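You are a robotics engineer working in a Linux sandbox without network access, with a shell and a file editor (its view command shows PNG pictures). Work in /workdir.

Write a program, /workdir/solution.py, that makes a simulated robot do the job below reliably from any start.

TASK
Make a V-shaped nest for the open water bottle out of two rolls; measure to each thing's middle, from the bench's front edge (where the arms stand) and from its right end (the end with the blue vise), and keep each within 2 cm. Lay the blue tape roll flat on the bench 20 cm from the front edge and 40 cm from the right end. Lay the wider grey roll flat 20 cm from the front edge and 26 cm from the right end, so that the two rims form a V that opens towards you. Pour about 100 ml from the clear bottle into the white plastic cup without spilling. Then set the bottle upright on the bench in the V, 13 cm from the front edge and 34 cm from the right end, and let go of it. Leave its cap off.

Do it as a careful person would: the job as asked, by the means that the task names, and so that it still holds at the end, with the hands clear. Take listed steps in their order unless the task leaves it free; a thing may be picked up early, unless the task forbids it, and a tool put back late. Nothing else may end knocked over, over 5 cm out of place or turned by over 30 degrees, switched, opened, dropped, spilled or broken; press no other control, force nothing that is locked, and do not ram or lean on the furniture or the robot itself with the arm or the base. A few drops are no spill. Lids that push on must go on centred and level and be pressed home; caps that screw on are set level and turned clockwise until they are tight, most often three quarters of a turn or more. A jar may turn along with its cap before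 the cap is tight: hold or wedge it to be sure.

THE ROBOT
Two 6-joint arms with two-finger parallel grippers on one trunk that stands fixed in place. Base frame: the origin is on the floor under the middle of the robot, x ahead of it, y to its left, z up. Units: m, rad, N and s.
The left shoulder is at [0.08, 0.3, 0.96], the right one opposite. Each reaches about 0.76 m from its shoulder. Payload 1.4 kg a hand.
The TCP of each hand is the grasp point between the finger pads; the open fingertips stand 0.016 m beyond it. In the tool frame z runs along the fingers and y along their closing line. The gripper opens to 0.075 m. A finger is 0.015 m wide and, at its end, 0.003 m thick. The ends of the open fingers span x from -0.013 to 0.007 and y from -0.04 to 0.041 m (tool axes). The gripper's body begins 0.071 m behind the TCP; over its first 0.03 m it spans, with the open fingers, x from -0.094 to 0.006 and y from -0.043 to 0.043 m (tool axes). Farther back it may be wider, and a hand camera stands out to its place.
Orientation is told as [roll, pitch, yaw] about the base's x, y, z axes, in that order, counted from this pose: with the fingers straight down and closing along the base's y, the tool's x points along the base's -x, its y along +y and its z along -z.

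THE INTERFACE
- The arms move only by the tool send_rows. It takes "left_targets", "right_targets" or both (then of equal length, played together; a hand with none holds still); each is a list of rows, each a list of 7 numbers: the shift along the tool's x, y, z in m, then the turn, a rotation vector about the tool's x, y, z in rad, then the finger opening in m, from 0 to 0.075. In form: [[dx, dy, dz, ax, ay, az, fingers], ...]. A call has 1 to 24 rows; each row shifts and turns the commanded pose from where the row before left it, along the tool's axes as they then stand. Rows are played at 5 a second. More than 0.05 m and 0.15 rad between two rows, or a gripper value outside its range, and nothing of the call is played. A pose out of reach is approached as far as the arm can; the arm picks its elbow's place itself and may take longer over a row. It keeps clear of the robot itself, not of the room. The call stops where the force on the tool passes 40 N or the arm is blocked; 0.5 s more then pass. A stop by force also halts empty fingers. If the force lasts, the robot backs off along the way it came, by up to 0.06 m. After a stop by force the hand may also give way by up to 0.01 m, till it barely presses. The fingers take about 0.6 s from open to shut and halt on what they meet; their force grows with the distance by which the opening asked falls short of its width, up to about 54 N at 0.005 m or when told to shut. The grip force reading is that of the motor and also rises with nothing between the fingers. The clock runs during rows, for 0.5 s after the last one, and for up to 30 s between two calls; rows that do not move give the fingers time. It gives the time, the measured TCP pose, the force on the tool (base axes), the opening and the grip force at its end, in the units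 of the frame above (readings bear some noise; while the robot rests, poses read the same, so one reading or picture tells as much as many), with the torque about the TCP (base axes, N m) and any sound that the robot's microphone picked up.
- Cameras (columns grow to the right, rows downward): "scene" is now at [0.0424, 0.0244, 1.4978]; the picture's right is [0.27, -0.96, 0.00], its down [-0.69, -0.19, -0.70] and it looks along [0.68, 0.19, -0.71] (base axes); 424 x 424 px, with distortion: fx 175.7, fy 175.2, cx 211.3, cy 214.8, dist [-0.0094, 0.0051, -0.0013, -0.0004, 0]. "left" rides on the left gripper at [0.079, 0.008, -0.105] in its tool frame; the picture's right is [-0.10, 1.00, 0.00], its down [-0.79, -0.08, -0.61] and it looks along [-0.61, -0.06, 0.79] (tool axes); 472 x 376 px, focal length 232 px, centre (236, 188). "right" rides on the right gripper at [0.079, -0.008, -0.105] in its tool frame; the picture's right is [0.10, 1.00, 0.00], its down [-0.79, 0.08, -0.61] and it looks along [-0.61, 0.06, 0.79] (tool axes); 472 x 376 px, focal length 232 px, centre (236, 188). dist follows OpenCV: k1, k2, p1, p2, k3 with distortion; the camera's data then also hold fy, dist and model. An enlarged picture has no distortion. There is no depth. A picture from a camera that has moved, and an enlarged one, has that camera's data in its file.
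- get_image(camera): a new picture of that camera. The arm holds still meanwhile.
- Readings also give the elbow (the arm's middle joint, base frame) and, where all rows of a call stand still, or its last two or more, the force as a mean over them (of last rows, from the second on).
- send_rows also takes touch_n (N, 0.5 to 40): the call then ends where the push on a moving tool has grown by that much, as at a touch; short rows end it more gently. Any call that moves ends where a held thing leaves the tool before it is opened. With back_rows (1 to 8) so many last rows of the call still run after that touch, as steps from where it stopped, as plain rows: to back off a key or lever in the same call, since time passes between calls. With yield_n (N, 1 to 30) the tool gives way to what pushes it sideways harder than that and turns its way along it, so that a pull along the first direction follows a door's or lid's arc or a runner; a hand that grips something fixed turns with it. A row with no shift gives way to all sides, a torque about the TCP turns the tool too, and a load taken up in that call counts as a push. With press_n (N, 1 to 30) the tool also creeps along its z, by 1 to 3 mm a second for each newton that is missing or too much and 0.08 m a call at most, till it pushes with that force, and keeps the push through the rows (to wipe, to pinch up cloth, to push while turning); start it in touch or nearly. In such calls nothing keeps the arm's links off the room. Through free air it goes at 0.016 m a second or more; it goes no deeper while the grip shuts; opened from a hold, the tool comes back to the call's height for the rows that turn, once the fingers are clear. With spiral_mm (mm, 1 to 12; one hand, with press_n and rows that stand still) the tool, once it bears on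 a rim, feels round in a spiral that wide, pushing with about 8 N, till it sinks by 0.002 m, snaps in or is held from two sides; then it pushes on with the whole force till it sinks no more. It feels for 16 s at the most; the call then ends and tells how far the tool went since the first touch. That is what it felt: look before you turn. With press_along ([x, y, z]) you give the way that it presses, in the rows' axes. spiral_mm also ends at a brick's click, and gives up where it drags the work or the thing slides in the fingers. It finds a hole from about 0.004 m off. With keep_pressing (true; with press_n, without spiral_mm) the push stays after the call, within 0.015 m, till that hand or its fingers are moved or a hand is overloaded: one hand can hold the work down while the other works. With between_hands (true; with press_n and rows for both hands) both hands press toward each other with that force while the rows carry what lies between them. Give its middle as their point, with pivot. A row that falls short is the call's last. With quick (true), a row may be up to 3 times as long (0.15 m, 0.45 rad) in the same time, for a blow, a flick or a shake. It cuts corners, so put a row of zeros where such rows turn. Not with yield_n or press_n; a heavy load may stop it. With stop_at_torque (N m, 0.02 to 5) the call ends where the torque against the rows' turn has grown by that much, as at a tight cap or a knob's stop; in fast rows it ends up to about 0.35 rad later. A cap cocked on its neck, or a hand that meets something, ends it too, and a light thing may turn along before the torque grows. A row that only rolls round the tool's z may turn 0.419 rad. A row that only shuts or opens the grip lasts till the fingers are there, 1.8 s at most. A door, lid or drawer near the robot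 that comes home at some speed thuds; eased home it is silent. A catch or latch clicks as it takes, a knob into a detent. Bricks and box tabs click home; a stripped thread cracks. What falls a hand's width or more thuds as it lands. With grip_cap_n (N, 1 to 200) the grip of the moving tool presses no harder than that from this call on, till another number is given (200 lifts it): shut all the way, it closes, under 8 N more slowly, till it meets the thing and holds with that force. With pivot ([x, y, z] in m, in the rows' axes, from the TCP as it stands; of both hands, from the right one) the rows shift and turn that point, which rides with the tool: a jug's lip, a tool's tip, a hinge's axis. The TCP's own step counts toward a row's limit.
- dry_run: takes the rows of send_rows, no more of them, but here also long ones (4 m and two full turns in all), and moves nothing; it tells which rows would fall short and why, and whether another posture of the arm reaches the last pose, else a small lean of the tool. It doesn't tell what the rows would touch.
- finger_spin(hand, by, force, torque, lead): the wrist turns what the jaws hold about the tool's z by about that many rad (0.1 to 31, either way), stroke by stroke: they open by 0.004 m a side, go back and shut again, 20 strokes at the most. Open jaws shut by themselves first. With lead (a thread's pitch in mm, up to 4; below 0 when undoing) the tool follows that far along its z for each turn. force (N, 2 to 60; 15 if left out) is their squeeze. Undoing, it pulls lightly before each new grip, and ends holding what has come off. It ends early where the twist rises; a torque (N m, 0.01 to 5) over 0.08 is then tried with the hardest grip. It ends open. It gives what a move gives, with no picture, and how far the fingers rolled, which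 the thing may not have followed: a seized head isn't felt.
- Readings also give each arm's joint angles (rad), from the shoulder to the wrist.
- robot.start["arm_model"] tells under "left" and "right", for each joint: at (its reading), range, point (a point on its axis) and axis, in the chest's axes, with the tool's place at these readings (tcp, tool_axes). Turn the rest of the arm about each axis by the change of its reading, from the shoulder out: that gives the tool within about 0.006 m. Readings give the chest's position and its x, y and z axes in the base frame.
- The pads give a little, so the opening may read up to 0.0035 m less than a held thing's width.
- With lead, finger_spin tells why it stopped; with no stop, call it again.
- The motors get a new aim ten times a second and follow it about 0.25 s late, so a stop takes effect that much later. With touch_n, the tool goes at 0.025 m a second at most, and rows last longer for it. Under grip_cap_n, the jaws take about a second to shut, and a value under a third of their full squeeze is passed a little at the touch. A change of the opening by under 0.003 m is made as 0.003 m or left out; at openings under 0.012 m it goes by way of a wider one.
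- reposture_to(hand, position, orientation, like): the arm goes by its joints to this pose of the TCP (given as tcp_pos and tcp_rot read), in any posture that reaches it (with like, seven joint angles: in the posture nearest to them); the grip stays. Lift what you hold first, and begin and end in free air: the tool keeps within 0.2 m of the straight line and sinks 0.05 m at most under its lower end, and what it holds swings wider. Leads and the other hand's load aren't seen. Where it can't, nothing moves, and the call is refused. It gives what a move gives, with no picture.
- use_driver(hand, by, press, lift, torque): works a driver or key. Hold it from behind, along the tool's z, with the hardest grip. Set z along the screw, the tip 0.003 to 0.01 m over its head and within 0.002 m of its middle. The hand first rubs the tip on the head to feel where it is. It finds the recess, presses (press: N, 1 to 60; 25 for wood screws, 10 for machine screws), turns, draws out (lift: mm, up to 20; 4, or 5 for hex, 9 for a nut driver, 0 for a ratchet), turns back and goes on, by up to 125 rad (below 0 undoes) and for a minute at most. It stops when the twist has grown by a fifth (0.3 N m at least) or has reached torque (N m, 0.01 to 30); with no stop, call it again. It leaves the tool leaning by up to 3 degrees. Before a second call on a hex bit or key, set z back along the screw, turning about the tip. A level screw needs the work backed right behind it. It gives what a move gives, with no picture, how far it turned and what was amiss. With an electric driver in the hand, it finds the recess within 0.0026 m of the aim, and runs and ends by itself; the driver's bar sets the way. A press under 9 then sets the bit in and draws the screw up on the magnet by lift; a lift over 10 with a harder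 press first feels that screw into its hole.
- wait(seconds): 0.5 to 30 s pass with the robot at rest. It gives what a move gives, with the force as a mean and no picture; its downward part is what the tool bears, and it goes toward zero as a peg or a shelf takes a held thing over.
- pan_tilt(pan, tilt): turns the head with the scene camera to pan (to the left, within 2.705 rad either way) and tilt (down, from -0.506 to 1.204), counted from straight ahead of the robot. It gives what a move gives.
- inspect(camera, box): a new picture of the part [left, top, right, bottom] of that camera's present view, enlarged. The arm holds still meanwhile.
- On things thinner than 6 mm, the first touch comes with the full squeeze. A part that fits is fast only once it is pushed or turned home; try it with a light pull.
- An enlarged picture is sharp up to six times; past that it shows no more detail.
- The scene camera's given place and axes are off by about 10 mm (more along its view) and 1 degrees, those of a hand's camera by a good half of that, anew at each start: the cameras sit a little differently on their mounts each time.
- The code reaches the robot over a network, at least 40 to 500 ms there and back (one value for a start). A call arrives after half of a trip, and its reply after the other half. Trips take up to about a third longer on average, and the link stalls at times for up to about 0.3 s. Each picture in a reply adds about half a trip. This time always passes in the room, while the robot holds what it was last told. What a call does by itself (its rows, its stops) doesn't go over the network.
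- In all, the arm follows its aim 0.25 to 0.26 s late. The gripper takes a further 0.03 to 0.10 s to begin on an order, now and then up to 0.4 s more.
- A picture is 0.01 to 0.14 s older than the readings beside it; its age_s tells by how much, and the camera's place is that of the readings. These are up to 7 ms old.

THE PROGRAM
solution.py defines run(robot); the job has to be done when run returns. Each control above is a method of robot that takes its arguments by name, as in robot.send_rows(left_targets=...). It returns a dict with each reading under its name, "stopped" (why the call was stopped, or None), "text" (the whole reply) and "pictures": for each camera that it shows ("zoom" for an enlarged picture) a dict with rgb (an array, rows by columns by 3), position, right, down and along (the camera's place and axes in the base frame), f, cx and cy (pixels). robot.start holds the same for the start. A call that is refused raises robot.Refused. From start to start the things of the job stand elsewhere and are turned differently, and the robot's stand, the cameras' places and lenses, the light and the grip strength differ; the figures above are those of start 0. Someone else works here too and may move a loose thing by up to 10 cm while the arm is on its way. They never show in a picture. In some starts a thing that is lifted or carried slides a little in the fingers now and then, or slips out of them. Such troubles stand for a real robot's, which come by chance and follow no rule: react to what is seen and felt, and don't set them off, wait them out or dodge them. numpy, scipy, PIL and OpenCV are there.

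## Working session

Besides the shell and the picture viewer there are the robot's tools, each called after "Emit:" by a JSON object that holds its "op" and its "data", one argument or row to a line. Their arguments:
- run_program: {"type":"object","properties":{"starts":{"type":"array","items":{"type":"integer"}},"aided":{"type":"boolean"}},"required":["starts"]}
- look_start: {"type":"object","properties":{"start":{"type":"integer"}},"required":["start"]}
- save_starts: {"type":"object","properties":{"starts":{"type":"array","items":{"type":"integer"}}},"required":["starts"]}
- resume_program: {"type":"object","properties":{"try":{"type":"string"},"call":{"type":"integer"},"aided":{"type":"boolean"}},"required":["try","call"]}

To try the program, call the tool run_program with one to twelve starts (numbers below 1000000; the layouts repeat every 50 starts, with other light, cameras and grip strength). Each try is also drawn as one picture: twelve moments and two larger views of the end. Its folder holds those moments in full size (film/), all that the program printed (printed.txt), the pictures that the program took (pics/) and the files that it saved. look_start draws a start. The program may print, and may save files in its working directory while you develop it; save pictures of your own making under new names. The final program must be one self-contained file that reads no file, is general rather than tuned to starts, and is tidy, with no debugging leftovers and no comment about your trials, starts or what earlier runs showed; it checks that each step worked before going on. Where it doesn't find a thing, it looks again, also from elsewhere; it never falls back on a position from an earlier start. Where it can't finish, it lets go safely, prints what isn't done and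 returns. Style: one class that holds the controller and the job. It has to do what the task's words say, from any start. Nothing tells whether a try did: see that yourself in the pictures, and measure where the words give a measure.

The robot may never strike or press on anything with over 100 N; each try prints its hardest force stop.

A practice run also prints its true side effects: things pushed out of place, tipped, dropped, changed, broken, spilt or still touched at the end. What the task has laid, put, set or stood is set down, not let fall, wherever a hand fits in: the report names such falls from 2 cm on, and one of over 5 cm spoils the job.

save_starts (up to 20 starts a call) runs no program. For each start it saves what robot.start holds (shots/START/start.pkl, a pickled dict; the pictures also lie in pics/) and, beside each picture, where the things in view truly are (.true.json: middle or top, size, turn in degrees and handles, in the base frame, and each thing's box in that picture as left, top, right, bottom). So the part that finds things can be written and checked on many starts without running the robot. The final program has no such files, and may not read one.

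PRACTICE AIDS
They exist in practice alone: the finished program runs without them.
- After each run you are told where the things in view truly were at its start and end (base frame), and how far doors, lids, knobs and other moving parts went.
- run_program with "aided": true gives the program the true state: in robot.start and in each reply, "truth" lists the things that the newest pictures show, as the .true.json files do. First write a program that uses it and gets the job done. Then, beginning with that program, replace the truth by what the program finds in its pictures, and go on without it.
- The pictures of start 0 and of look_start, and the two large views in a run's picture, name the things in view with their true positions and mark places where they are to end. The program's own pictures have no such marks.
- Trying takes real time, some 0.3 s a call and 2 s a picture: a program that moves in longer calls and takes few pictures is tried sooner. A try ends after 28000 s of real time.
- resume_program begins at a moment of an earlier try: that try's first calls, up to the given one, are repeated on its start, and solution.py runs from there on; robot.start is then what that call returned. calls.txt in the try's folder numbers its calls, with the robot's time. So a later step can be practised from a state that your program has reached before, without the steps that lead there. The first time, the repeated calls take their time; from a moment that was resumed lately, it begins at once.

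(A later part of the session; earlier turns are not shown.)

View /workdir/pics/m2.png

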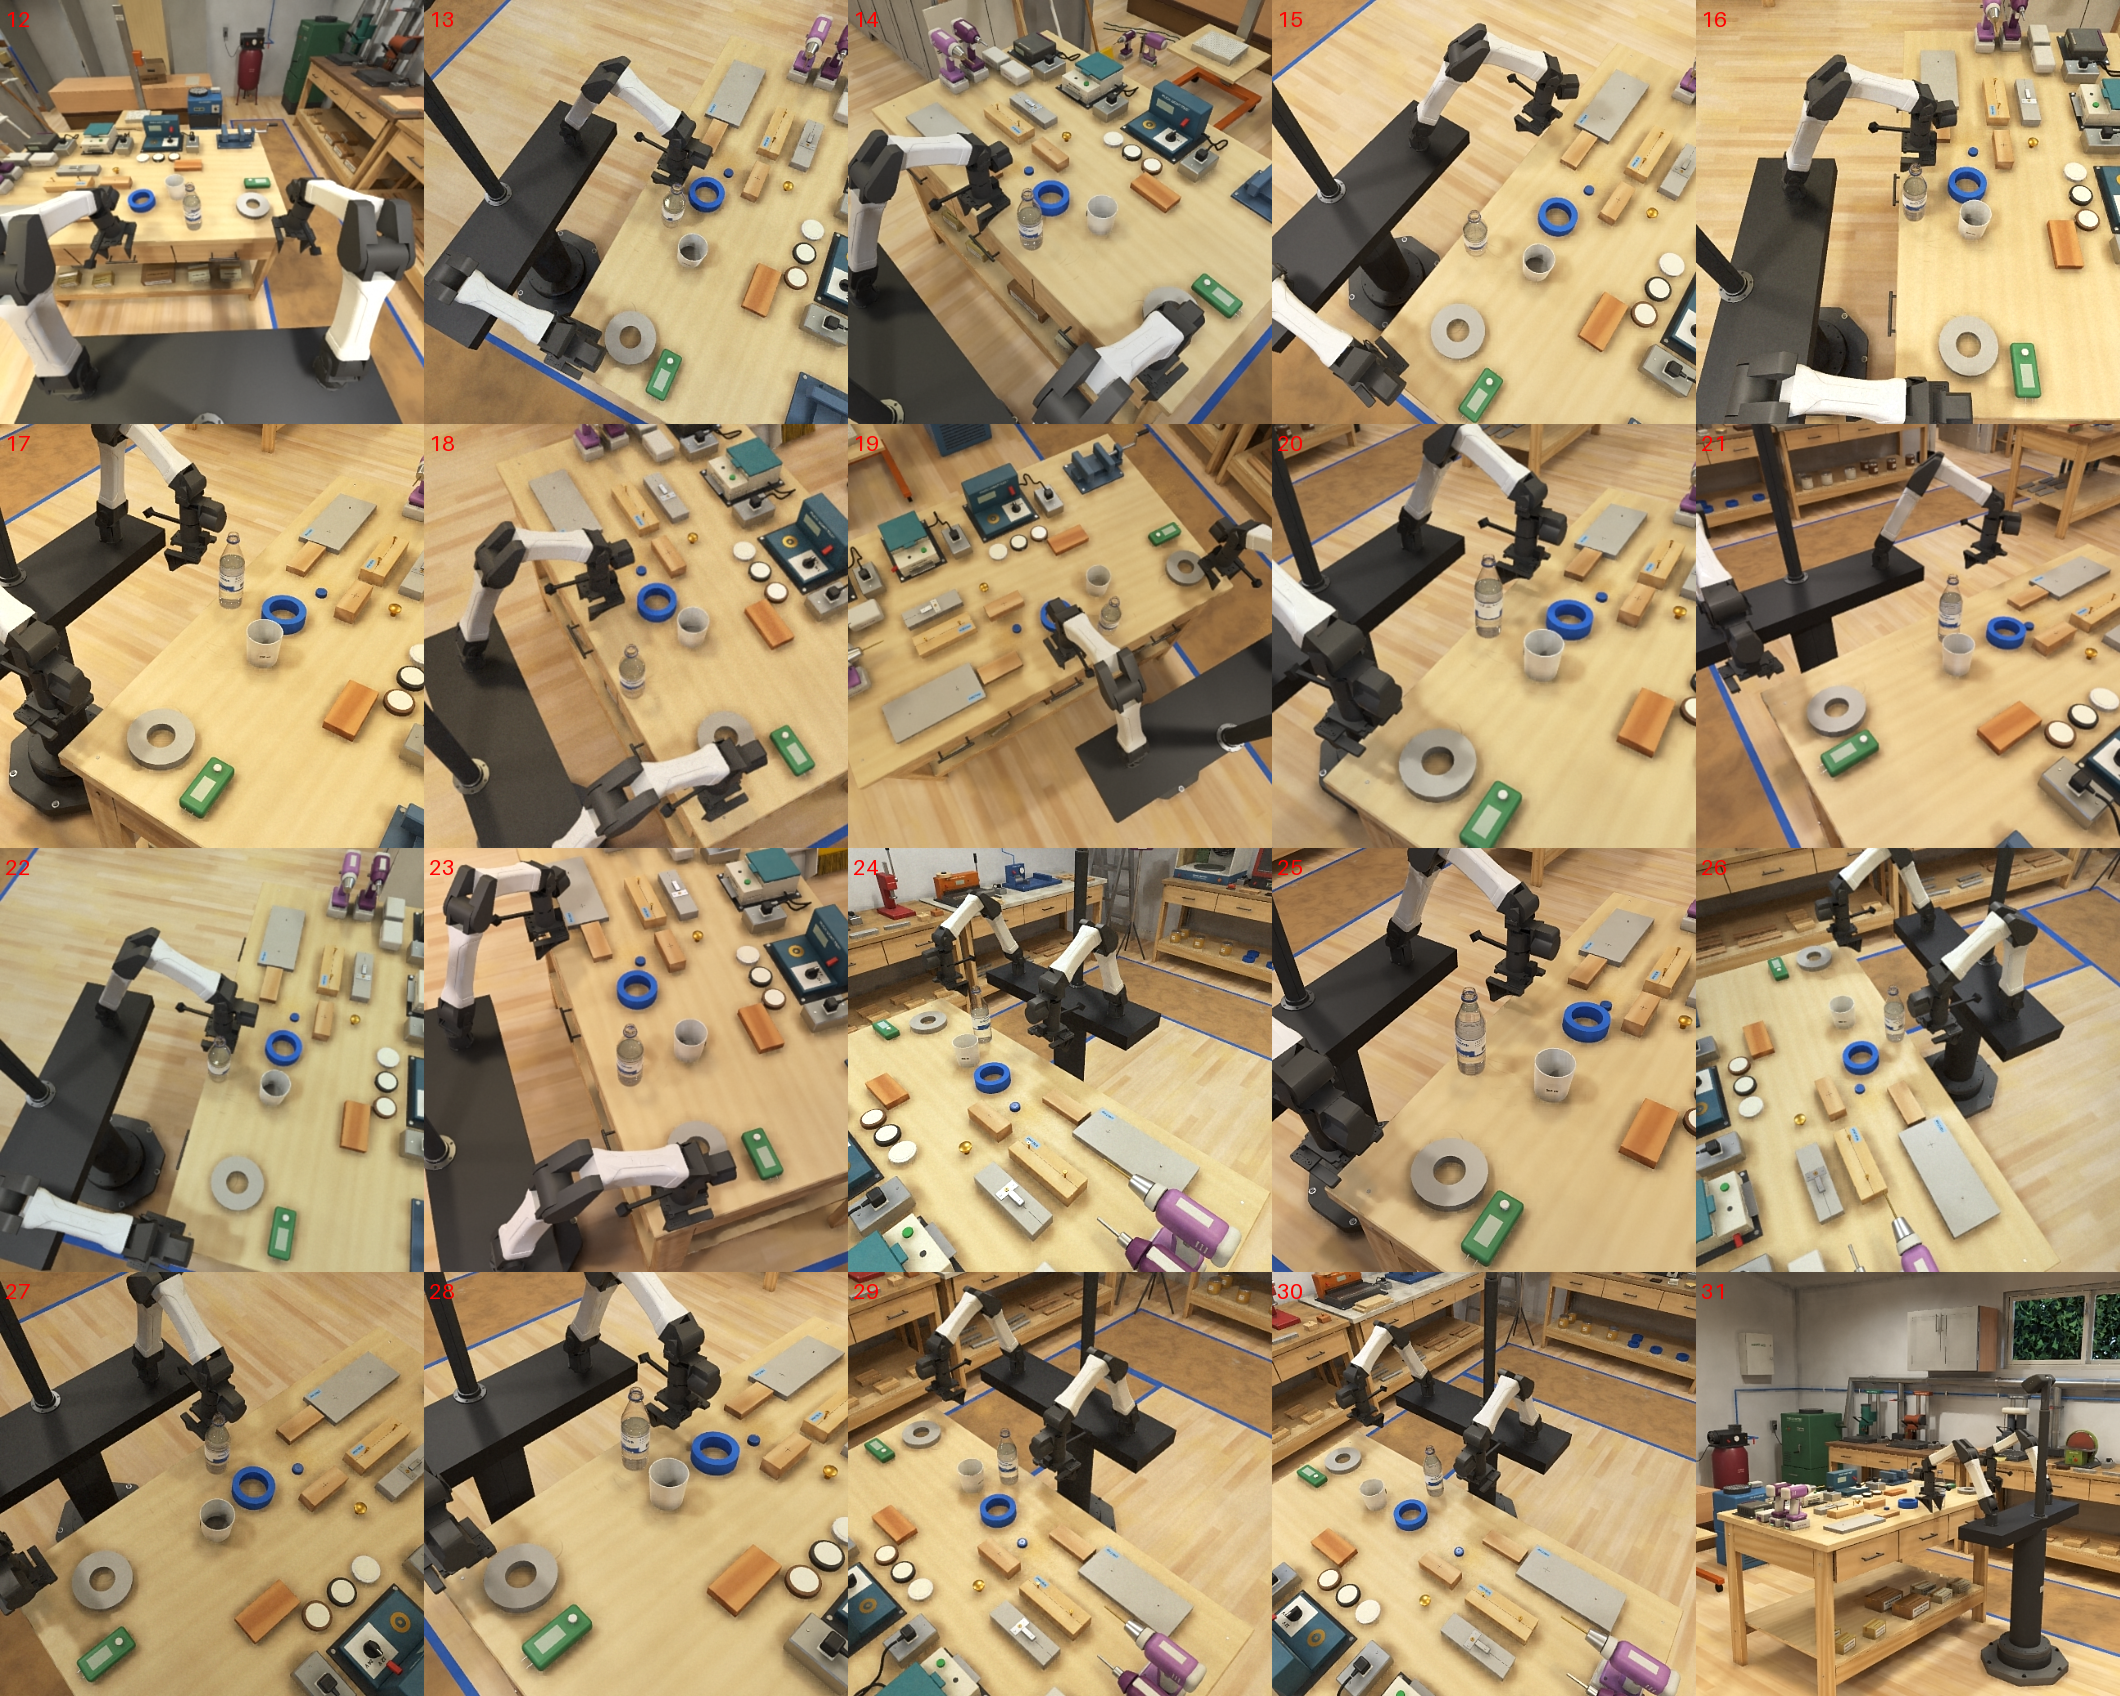

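View /workdir/pics/m3.png

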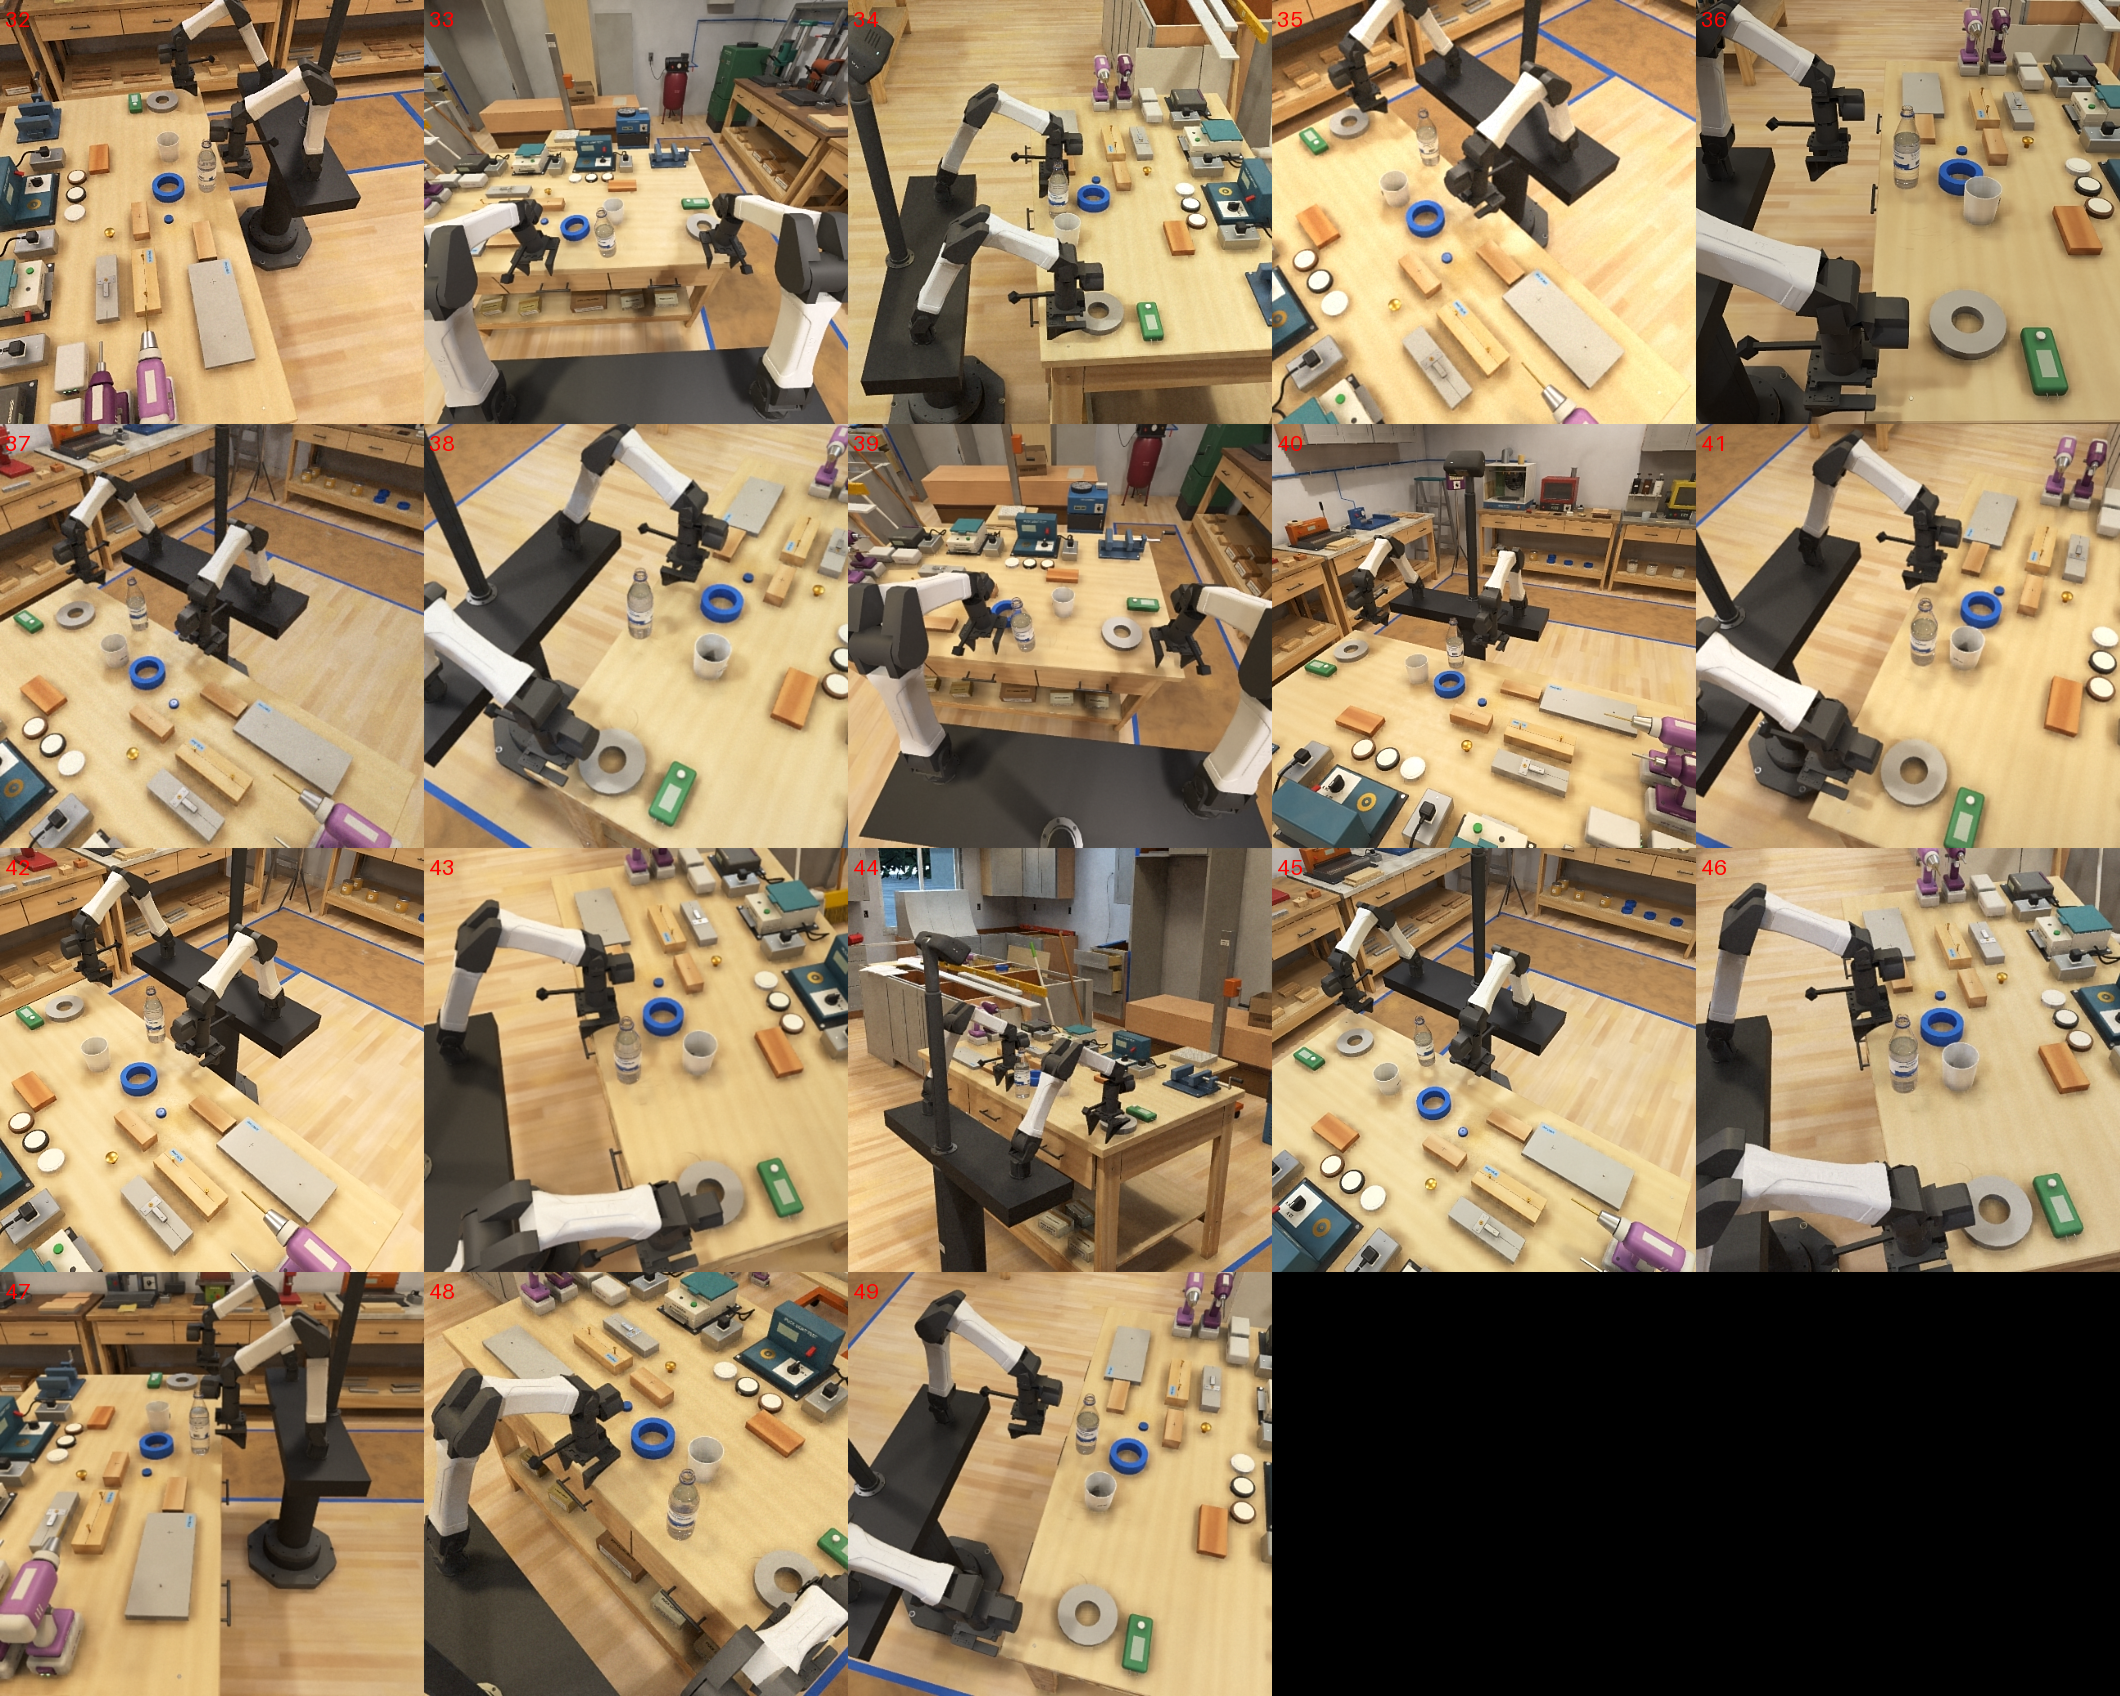

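```bash
cd /workdir
python3 - <<'E'
import pickle,numpy as np
from scipy.spatial.transform import Rotation as Ro
np.set_printoptions(precision=4,suppress=True)
def fk(m,q):
    R=np.eye(3);t=np.zeros(3);pts=[]
    for a,p,ax,qi in zip(m['at'],m['point'],m['axis'],q):
        p=np.array(p);pts.append((R@p+t,R@np.array(ax)))
        Ri=Ro.from_rotvec(np.array(ax)*(qi-a)).as_matrix()
        t=t+R@(p-Ri@p);R=R@Ri
    return R@np.array(m['tcp'])+t,R@np.array(m['tool_axes']).T,pts
for s in [0,15]:
  d=pickle.load(open(f'shots/{s}/start.pkl','rb'))
  for h in ['left','right']:
    m=d['arm_model'][h]
    p,R,pts=fk(m,[0,0,0,np.pi/2,0,np.pi/2,0])
    print(h,p,'\n',R)
    for a in pts: print(a)
E
python3 -c "
from PIL import Image
W=Image.new('RGB',(472*4,376*3))
for i,s in enumerate([1,2,3,4,10,16]):
  for j,c in enumerate(['left','right']):
    k=i*2+j
    W.paste(Image.open(f'shots/{s}/pics/000_{c}.png'),((k%4)*472,(k//4)*376))
W.save('pics/h.png')"
```

```text
left [0.5652 0.3    0.28  ] 
 [[-0.0001  0.      1.    ]
 [-0.      1.     -0.0001]
 [-1.     -0.      0.    ]]
(array([ 0.06  ,  0.3   , -0.0409]), array([ 0.,  0., -1.]))
(array([0.08, 0.3 , 0.  ]), array([-0.,  1.,  0.]))
(array([0.08, 0.3 , 0.  ]), array([0., 0., 0.]))
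(array([0.08 , 0.3  , 0.264]), array([-0.,  1.,  0.]))
(array([0.325, 0.3  , 0.324]), array([-0.,  1.,  0.]))
(array([0.399 , 0.3   , 0.3635]), array([0., 0., 1.]))
(array([0.4343, 0.3   , 0.324 ]), array([-1.    ,  0.0001, -0.    ]))
right [ 0.5653 -0.3     0.2801] 
 [[ 0.0001 -0.      1.    ]
 [ 0.      1.      0.    ]
 [-1.      0.      0.    ]]
(array([ 0.06  , -0.3   , -0.0409]), array([0., 0., 1.]))
(array([ 0.08, -0.3 ,  0.  ]), array([-0.0001,  1.    ,  0.    ]))
(array([ 0.08, -0.3 ,  0.  ]), array([0., 0., 0.]))
(array([ 0.08 , -0.3  ,  0.264]), array([-0.0001,  1.    ,  0.    ]))
(array([ 0.325 , -0.2999,  0.324 ]), array([-0.0001,  1.    ,  0.    ]))
(array([ 0.399 , -0.3   ,  0.3635]), array([ 0.,  0., -1.]))
(array([ 0.4343, -0.2999,  0.324 ]), array([1., 0., 0.]))
left [0.5653 0.3001 0.2799] 
 [[-0.0002 -0.0002  1.    ]
 [ 0.0001  1.      0.0001]
 [-1.      0.     -0.0002]]
(array([ 0.06  ,  0.3   , -0.0409]), array([ 0.,  0., -1.]))
(array([ 0.08,  0.3 , -0.  ]), array([-0.0001,  1.    ,  0.    ]))
(array([0.08, 0.3 , 0.  ]), array([0., 0., 0.]))
(array([0.08  , 0.2999, 0.264 ]), array([-0.0001,  1.    , -0.    ]))
(array([0.3251, 0.3   , 0.3239]), array([-0.0001,  1.    , -0.    ]))
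(array([0.3991, 0.3   , 0.3634]), array([ 0.0001, -0.    ,  1.    ]))
(array([0.4343, 0.3   , 0.3239]), array([-1.    , -0.0001,  0.0002]))
right [ 0.5653 -0.3     0.28  ] 
 [[-0.     -0.0001  1.    ]
 [ 0.0001  1.      0.0001]
 [-1.      0.      0.    ]]
(array([ 0.06  , -0.3   , -0.0409]), array([0., 0., 1.]))
(array([ 0.08, -0.3 ,  0.  ]), array([-0.,  1.,  0.]))
(array([ 0.08, -0.3 ,  0.  ]), array([0., 0., 0.]))
(array([ 0.0801, -0.3   ,  0.264 ]), array([-0.,  1.,  0.]))
(array([ 0.325 , -0.2999,  0.324 ]), array([-0.,  1., -0.]))
(array([ 0.399 , -0.3   ,  0.3635]), array([-0., -0., -1.]))
(array([ 0.4343, -0.3   ,  0.3241]), array([1.    , 0.0001, 0.    ]))
```

View /workdir/pics/h.png

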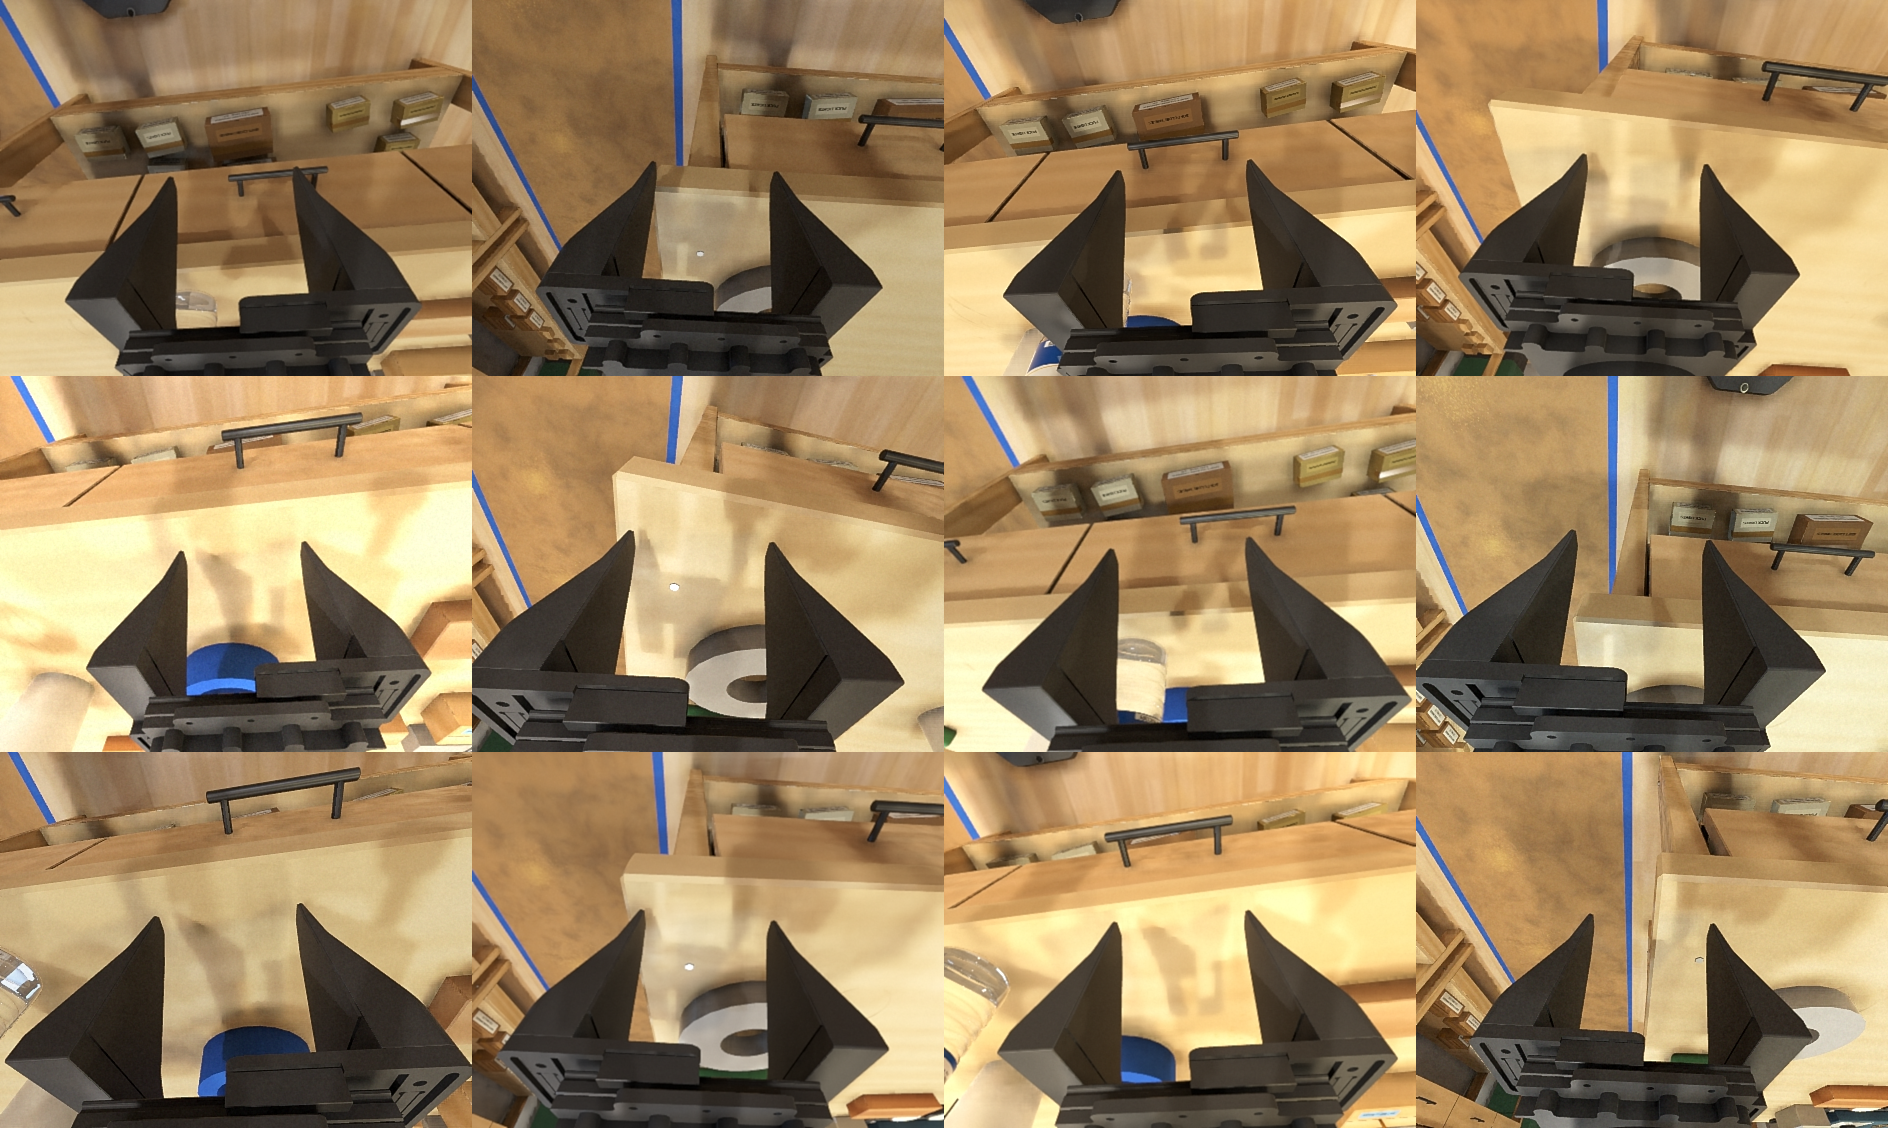

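```bash
cd /workdir; mkdir -p dev; cat > dev/base.py <<'E'
import numpy as np, pickle, time
from scipy.spatial.transform import Rotation as Ro
np.set_printoptions(precision=4,suppress=True,linewidth=160)
DOWN=np.diag([-1.,1,-1])
def rpy2R(r): return Ro.from_euler('xyz',r).as_matrix()@DOWN
def ori(yaw,pitch,roll=0):
    # pitch: 0 fingers down, pi/2 fingers horizontal along heading yaw
    return (Ro.from_euler('z',yaw)*Ro.from_euler('y',-pitch)).as_matrix()@DOWN@Ro.from_euler('z',roll).as_matrix()
class Base:
    def __init__(s,robot):
        s.r=robot; s.last=robot.start; s.log=[]
        s.cmd={h:s.pose(h) for h in('left','right')}
        s.w={h:0.075 for h in('left','right')}
    def pose(s,h): return np.array(s.last[h+'_tcp_pos']),rpy2R(s.last[h+'_tcp_rot'])
    def rows(s,h,p,R,w,n):
        p0,R0=s.cmd[h]; rv=Ro.from_matrix(R0.T@R).as_rotvec()/n; out=[]; Rc=R0
        for i in range(n):
            out.append([*map(float,Rc.T@(p-p0)/n),*map(float,rv),float(w)]); Rc=Rc@Ro.from_rotvec(rv).as_matrix()
        return out
    def move(s,goals,step=0.03,turn=0.1,hold=0,**kw):
        n=1
        for h,g in goals.items():
            p0,R0=s.cmd[h]
            n=max(n,int(np.ceil(np.linalg.norm(np.array(g[0])-p0)/step)),int(np.ceil(Ro.from_matrix(R0.T@g[1]).magnitude()/turn)))
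        rows={}
        for h,g in goals.items():
            if len(g)>2: s.w[h]=g[2]
            rows[h]=s.rows(h,np.array(g[0]),g[1],s.w[h],n)+[[0,0,0,0,0,0,s.w[h]]]*hold
        for i in range(0,n+hold,24):
            s.last=s.r.send_rows(**{h+'_targets':v[i:i+24] for h,v in rows.items()},**kw)
            if s.last['stopped']: print('STOP',s.last['stopped']); break
        for h,g in goals.items():
            s.cmd[h]=(np.array(g[0],float),g[1]) if not s.last['stopped'] else s.pose(h)
            p,R=s.pose(h)
            print('%.1f'%s.last['clock'],h,'goal',np.array(g[0]),'err',p-g[0],np.degrees(Ro.from_matrix(R@g[1].T).as_rotvec()).round(1),'F',s.last[h+'_force'],'w',s.last[h+'_gripper_width'],s.last[h+'_finger_force'],list(s.last['pictures']))
        return s.last
    def snap(s,cam,tag='',box=None):
        r=s.r.get_image(camera=cam) if box is None else s.r.inspect(camera=cam,box=box)
        s.log.append(dict(tag=tag,cam=cam,box=box,reply=r,state={k:v for k,v in s.last.items() if k not in('pictures','text')}))
        return r
    def save(s): pickle.dump(s.log,open('log.pkl','wb'))
E
cat > dev/p1.py <<'E'
def run(robot):
    b=Base(robot)
    print([a for a in dir(robot) if not a.startswith('_')])
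    L,R='left','right'
    r=b.move({h:(b.cmd[h][0]+[-0.03,0,0.1],ori(0,0)) for h in(L,R)})
    print(r['text'])
    for i in range(3):
        b.move({h:(b.cmd[h][0],ori(0,0)) for h in(L,R)})
    b.move({L:([0.33,0.35,1.15],ori(0,0)),R:([0.33,-0.3,1.15],ori(0,0))})
    r=b.snap(L,'a');print(r.keys(),r['text']);b.snap(R,'a')
    b.move({L:([0.42,0.22,1.25],ori(-0.3,0.35)),R:([0.42,-0.2,1.25],ori(0.3,0.35))})
    b.snap(L,'b');b.snap(R,'b')
    r=b.snap(R,'bz',[118,0,354,188]);print(r['text'],{k:(v.shape if k=='rgb' else v) for k,v in r['pictures']['zoom'].items()})
    r=b.snap(R,'bz',[0,0,472,188]);print({k:(v.shape if k=='rgb' else v) for k,v in r['pictures']['zoom'].items()})
    r=b.snap(R,'bz',[0,0,472,376]);print({k:(v.shape if k=='rgb' else v) for k,v in r['pictures']['zoom'].items()})
    b.move({L:([0.45,0.25,1.25],ori(-0.3,0.15)),R:([0.45,-0.15,1.25],ori(0.0,0.15))})
    b.snap(L,'c');b.snap(R,'c')
    b.move({L:([0.35,0.3,1.15],ori(-0.6,0.6)),R:([0.35,-0.2,1.15],ori(0.6,0.6))})
    b.snap(L,'d');b.snap(R,'d')
    t=[t for t in b.log[-1]['reply']['truth']]; print(t)
    b.snap('scene','s')
    r=b.snap('scene','sz',[190,190,260,260]);print({k:(v.shape if k=='rgb' else v) for k,v in r['pictures']['zoom'].items()})
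    print(robot.dry_run(right_targets=[[0,0,0.6,0,0,0,0.075]]))
    b.save()
E
cat dev/base.py dev/p1.py > solution.py
```

```text
(no output)
```

Emit:
{"op": "run_program", "data": {
  "starts": [0],
  "aided": true
}}

```text
start 0: the program ran to its end; ended at 14 s after 22 calls; force stops 0; side effects: none; picture: runs/005_start0/film.png
truly, at the start (base frame, m): painter's tape roll middle [0.613, 0.31, 0.878], turned 90.0 degrees; edge banding roll middle [0.577, -0.136, 0.871], turned -5.0 degrees; water bottle middle [0.517, 0.118, 0.966], turned -87.0 degrees; empty mixing cup middle [0.644, 0.115, 0.903], turned -98.0 degrees; main bench middle drawer middle [0.601, 0.4, 0.719], slid to 0.0 (shut 0.0, open 0.36); oak flooring sample middle [0.55, 0.57, 0.871], turned -90.0 degrees; moisture meter middle [0.72, -0.207, 0.874], turned -90.0 degrees; oak filler block middle [0.74, 0.46, 0.88], turned -90.0 degrees; main bench right drawer middle [0.601, -0.027, 0.719], slid to 0.0 (shut 0.0, open 0.36)
truly, at the end (base frame, m): painter's tape roll middle [0.613, 0.31, 0.878], turned 90.0 degrees; main bench top top [0.55, 0.4, 0.86], turned -90.0 degrees; edge banding roll middle [0.577, -0.136, 0.871], turned -5.0 degrees; water bottle middle [0.517, 0.118, 0.966], turned -87.0 degrees; empty mixing cup middle [0.644, 0.115, 0.903], turned -98.0 degrees; oak flooring sample middle [0.55, 0.57, 0.871], turned -90.0 degrees; main bench middle drawer middle [0.601, 0.4, 0.719], slid to 0.0 (shut 0.0, open 0.36); lid middle [0.65, 0.46, 0.866], turned -90.0 degrees
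truly, parts that move: main bench middle drawer slides from 0 (shut) to 360 (open) mm: 0 at the start, 0 to 0 on the way, 0 at the end; main bench right drawer slides from 0 (shut) to 360 (open) mm: 0 at the start, 0 to 0 on the way, 0 at the end; moisture meter button slides from 0 (shut) to 4 (open) mm: -0 at the start, -0 to -0 on the way, -0 at the end
}, {'name': 'main bench top', 'top': [0.55, 0.4, 0.86], 'size': [1.2, 0.22], 'yaw': -90.0}, {'name': 'edge banding roll', 'centre': [0.577, -0.136, 0.871], 'size': [0.14, 0.14, 0.022], 'yaw': -5.0, 'tilt': 0, 'foot_top_z': [0.86, 0.882]}, {'name': 'water bottle', 'centre': [0.517, 0.118, 0.966], 'size': [0.064, 0.064, 0.213], 'yaw': -87.0, 'tilt': 0, 'foot_top_z': [0.86, 1.073]}, {'name': 'empty mixing cup', 'centre': [0.644, 0.115, 0.903], 'size': [0.084, 0.082, 0.085], 'yaw': -98.0, 'tilt': 0, 'foot_top_z': [0.86, 0.945]}, {'name': 'oak flooring sample', 'centre': [0.55, 0.57, 0.871], 'size': [0.14, 0.057, 0.022], 'yaw': -90.0, 'tilt': 0, 'foot_top_z': [0.86, 0.882]}, {'name': 'main bench middle drawer', 'centre': [0.601, 0.4, 0.719], 'handles': [[0.4, 0.4, 0.74]], 'moves': 'slides', 'axis': [-1.0, 0.0, 0.0], 'now': 0.0, 'shut_open': [0.0, 0.36]}, {'name': 'lid', 'centre': [0.65, 0.46, 0.866], 'size': [0.032, 0.032, 0.013], 'yaw': -90.0, 'tilt': 0, 'foot_top_z': [0.86, 0.873]}]
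{'position': array([0.0424, 0.0244, 1.4978]), 'right': array([ 0.2656, -0.9641,  0.    ]), 'down': array([-0.6852, -0.1888, -0.7034]), 'along': array([ 0.6782,  0.1868, -0.7108]), 'f': 1059.4, 'cx': 129.0, 'cy': 149.8, 'age_s': 0.026, 'rgb': (424, 424, 3)}
{'stopped': None, 'text': 'every row is in reach', 'every row is in reach': '', 'truth': [{'name': "painter's tape roll", 'centre': [0.613, 0.31, 0.878], 'size': [0.112, 0.112, 0.036], 'yaw': 90.0, 'tilt': 0, 'foot_top_z': [0.86, 0.896]}, {'name': 'main bench top', 'top': [0.55, 0.4, 0.86], 'size': [1.2, 0.22], 'yaw': -90.0}, {'name': 'edge banding roll', 'centre': [0.577, -0.136, 0.871], 'size': [0.14, 0.14, 0.022], 'yaw': -5.0, 'tilt': 0, 'foot_top_z': [0.86, 0.882]}, {'name': 'water bottle', 'centre': [0.517, 0.118, 0.966], 'size': [0.064, 0.064, 0.213], 'yaw': -87.0, 'tilt': 0, 'foot_top_z': [0.86, 1.073]}, {'name': 'empty mixing cup', 'centre': [0.644, 0.115, 0.903], 'size': [0.084, 0.082, 0.085], 'yaw': -98.0, 'tilt': 0, 'foot_top_z': [0.86, 0.945]}, {'name': 'oak flooring sample', 'centre': [0.55, 0.57, 0.871], 'size': [0.14, 0.057, 0.022], 'yaw': -90.0, 'tilt': 0, 'foot_top_z': [0.86, 0.882]}, {'name': 'main bench middle drawer', 'centre': [0.601, 0.4, 0.719], 'handles': [[0.4, 0.4, 0.74]], 'moves': 'slides', 'axis': [-1.0, 0.0, 0.0], 'now': 0.0, 'shut_open': [0.0, 0.36]}, {'name': 'lid', 'centre': [0.65, 0.46, 0.866], 'size': [0.032, 0.032, 0.013], 'yaw': -90.0, 'tilt': 0, 'foot_top_z': [0.86, 0.873]}], 'pictures': {}}
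```

```bash
cd /workdir; ls runs/005_start0 runs/005_start0/pics; cut -c1-260 runs/005_start0/printed.txt; cat runs/005_start0/calls.txt | cut -c1-150
cat > dev/mont.py <<'E'
import sys
from PIL import Image, ImageDraw
def mont(files,out,cols=4,scale=1.0):
    ims=[Image.open(f).convert('RGB') if isinstance(f,str) else Image.fromarray(f) for f in files]
    ims=[m.resize((int(m.width*scale),int(m.height*scale)),Image.LANCZOS) if scale!=1 else m for m in ims]
    w=max(m.width for m in ims);h=max(m.height for m in ims)
    W=Image.new('RGB',(w*min(cols,len(ims)),h*((len(ims)+cols-1)//cols)))
    for i,m in enumerate(ims):
        if isinstance(files[i],str): ImageDraw.Draw(m).text((3,3),files[i].split('/')[-1][:-4],fill=(255,0,0),font_size=14)
        W.paste(m,((i%cols)*w,(i//cols)*h))
    W.save(out)
if __name__=='__main__': mont(sys.argv[3:],sys.argv[1],int(sys.argv[2]))
E
python3 dev/mont.py pics/a.png 4 $(ls runs/005_start0/pics/*.png | grep -v 000_)
```

```text
runs/005_start0:
calls.txt
film
film.png
log.pkl
pics
printed.txt
solution.py

runs/005_start0/pics:
000_left.json
000_left.png
000_right.json
000_right.png
000_scene.json
000_scene.png
007_left.json
007_left.png
008_right.json
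008_right.png
010_left.json
010_left.png
011_right.json
011_right.png
012_zoom.json
012_zoom.png
013_zoom.json
013_zoom.png
014_zoom.json
014_zoom.png
016_left.json
016_left.png
017_right.json
017_right.png
020_left.json
020_left.png
021_right.json
021_right.png
022_scene.json
022_scene.png
023_zoom.json
023_zoom.png
['Refused', 'start']
1.4 left goal [0.3679 0.2976 0.9865] err [-0.001  -0.0004 -0.0042] [-0.3  0.8 -0.3] F [1.4, -0.4, -2.2] w 0.075 0.1 []
1.4 right goal [ 0.3678 -0.303   0.9844] err [-0.0024 -0.0012 -0.0023] [-0.4  0.8 -0.1] F [-4.2, 0.3, -2.8] w 0.075 0.0 []
clock: 1.4
left_tcp_pos: [0.3669, 0.2972, 0.9823]
left_tcp_rot: [-0.005, 0.014, -0.005]
left_force: [1.4, -0.4, -2.2]
left_ft_torque: [-0.01, -0.04, 0.01]
left_gripper_width: 0.075
left_finger_force: 0.1
left_joint angles: [0.005, 0.316, 0.0, 1.45, 1.388, 1.566, 0.002]
left_elbow: [0.162, 0.2988, 1.2108]
right_tcp_pos: [0.3654, -0.3042, 0.9821]
right_tcp_rot: [-0.007, 0.014, -0.001]
right_force: [-4.2, 0.3, -2.8]
right_ft_torque: [-0.03, -0.02, -0.01]
right_gripper_width: 0.075
right_finger_force: 0.0
right_joint angles: [-0.009, 0.311, 0.0, 1.459, 1.386, 1.578, -0.007]
right_elbow: [0.161, -0.3012, 1.2109]
left joints allow a turn about the tool's z of: [2.094, -2.094]
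right joints allow a turn about the tool's z of: [2.094, -2.094]
chest position: [0.0001, 0.0, 0.96]
chest axes: [[1.0, 0.0, 0.0], [0.0, 1.0, 0.0], [0.0, 0.0, 1.0]]
head pan, tilt: [0.269, 0.791]
2.4 left goal [0.3679 0.2976 0.9865] err [-0.0009 -0.0003 -0.0043] [-0.3  0.7 -0.3] F [1.0, 0.3, -1.6] w 0.075 0.0 []
2.4 right goal [ 0.3678 -0.303   0.9844] err [-0.0022 -0.0011 -0.002 ] [-0.4  0.7 -0.2] F [0.4, -0.2, -2.4] w 0.075 0.1 []
3.3 left goal [0.3679 0.2976 0.9865] err [-0.0009 -0.0003 -0.0042] [-0.3  0.7 -0.3] F [0.8, 0.7, -1.2] w 0.075 0.0 []
3.3 right goal [ 0.3678 -0.303   0.9844] err [-0.0021 -0.0011 -0.002 ] [-0.4  0.7 -0.2] F [-0.4, 0.6, -1.7] w 0.075 0.0 []
4.2 left goal [0.3679 0.2976 0.9865] err [-0.0009 -0.0002 -0.0042] [-0.3  0.7 -0.3] F [0.8, 0.6, -0.6] w 0.075 0.1 []
4.2 right goal [ 0.3678 -0.303   0.9844] err [-0.0021 -0.0012 -0.0019] [-0.4  0.7 -0.2] F [0.0, -0.1, -2.1] w 0.075 0.1 []
5.3 left goal [0.33 0.35 1.15] err [ 0.0299 -0.0412 -0.1314] [-0.3  0.6  0. ] F [0.9, -0.9, -2.4] w 0.075 0.0 []
5.3 right goal [ 0.33 -0.3   1.15] err [ 0.0275 -0.0038 -0.1308] [-0.3  0.6 -0.1] F [0.8, -0.6, -0.3] w 0.075 0.1 []
dict_keys(['stopped', 'text', 'taken', 'truth', 'pictures']) taken
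6.9 left goal [0.42 0.22 1.25] err [-0.0496  0.0721 -0.218 ] [ 2.5 17.  14.7] F [4.6, 0.4, 1.8] w 0.075 0.1 []
6.9 right goal [ 0.42 -0.2   1.25] err [-0.0571 -0.0979 -0.2245] [ -3.1  18.9 -16.3] F [-0.1, -0.7, -2.4] w 0.075 0.0 []
2.00 times; it has an f, cx and cy of its own {'position': array([ 0.2817, -0.3072,  1.1294]), 'right': array([-0.1131,  0.9936, -0.003 ]), 'down': array([0.7744, 0.0901, 0.6262]), 'along': array([ 0.6225,  0.0684, -0.7796]), 'f': 464.0, 'cx': 236.0, 'cy': 376
{'position': array([ 0.2817, -0.3072,  1.1295]), 'right': array([-0.1131,  0.9936, -0.003 ]), 'down': array([0.7743, 0.0901, 0.6263]), 'along': array([ 0.6226,  0.0684, -0.7795]), 'f': 232.0, 'cx': 236.0, 'cy': 188.0, 'age_s': 0.028, 'rgb': (376, 472, 3)}
{'position': array([ 0.2817, -0.3072,  1.1295]), 'right': array([-0.1131,  0.9935, -0.003 ]), 'down': array([0.7743, 0.0901, 0.6264]), 'along': array([ 0.6226,  0.0685, -0.7795]), 'f': 232.0, 'cx': 236.0, 'cy': 188.0, 'age_s': 0.036, 'rgb': (376, 472, 3)}
9.6 left goal [0.45 0.25 1.25] err [-0.0796  0.0417 -0.218 ] [ 0.7  5.7 14.7] F [1.3, 0.5, -0.1] w 0.075 0.0 []
9.6 right goal [ 0.45 -0.15  1.25] err [-0.0862 -0.1458 -0.2234] [-0.1  7.3  0.3] F [-2.6, 0.6, -2.1] w 0.075 0.0 []
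12.5 left goal [0.35 0.3  1.15] err [-0.0963  0.0131 -0.2025] [ 0.8  5.5 15. ] F [1.7, -1.5, 2.1] w 0.075 0.0 []
12.5 right goal [ 0.35 -0.2   1.15] err [-0.0958 -0.1455 -0.2089] [-0.1  7.4  0.4] F [2.1, -0.1, 2.2] w 0.075 0.0 []
[{'name': "painter's tape roll", 'centre': [0.613, 0.31, 0.878], 'size': [0.112, 0.112, 0.036], 'yaw': 90.0, 'tilt': 0, 'foot_top_z': [0.86, 0.896]}, {'name': 'main bench top', 'top': [0.55, 0.4, 0.86], 'size': [1.2, 0.22], 'yaw': -90.0}, {'name': 'edge bandin
{'position': array([0.0424, 0.0244, 1.4978]), 'right': array([ 0.2656, -0.9641,  0.    ]), 'down': array([-0.6852, -0.1888, -0.7034]), 'along': array([ 0.6782,  0.1868, -0.7108]), 'f': 1059.4, 'cx': 129.0, 'cy': 149.8, 'age_s': 0.026, 'rgb': (424, 424, 3)}
{'stopped': None, 'text': 'every row is in reach', 'every row is in reach': '', 'truth': [{'name': "painter's tape roll", 'centre': [0.613, 0.31, 0.878], 'size': [0.112, 0.112, 0.036], 'yaw': 90.0, 'tilt': 0, 'foot_top_z': [0.86, 0.896]}, {'name': 'main bench 
1 1.4 s send_rows
2 2.4 s send_rows
3 3.3 s send_rows
4 4.2 s send_rows
5 5.3 s send_rows
6 5.5 s get_image
7 5.8 s get_image
8 6.9 s send_rows
9 7.1 s get_image
10 7.4 s get_image
11 7.8 s inspect
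12 8.2 s inspect
13 8.5 s inspect
14 9.6 s send_rows
15 9.8 s get_image
16 10.1 s get_image
17 12.5 s send_rows
18 12.7 s get_image
19 13.1 s get_image
20 13.4 s get_image
21 13.7 s inspect
22 14.0 s dry_run
```

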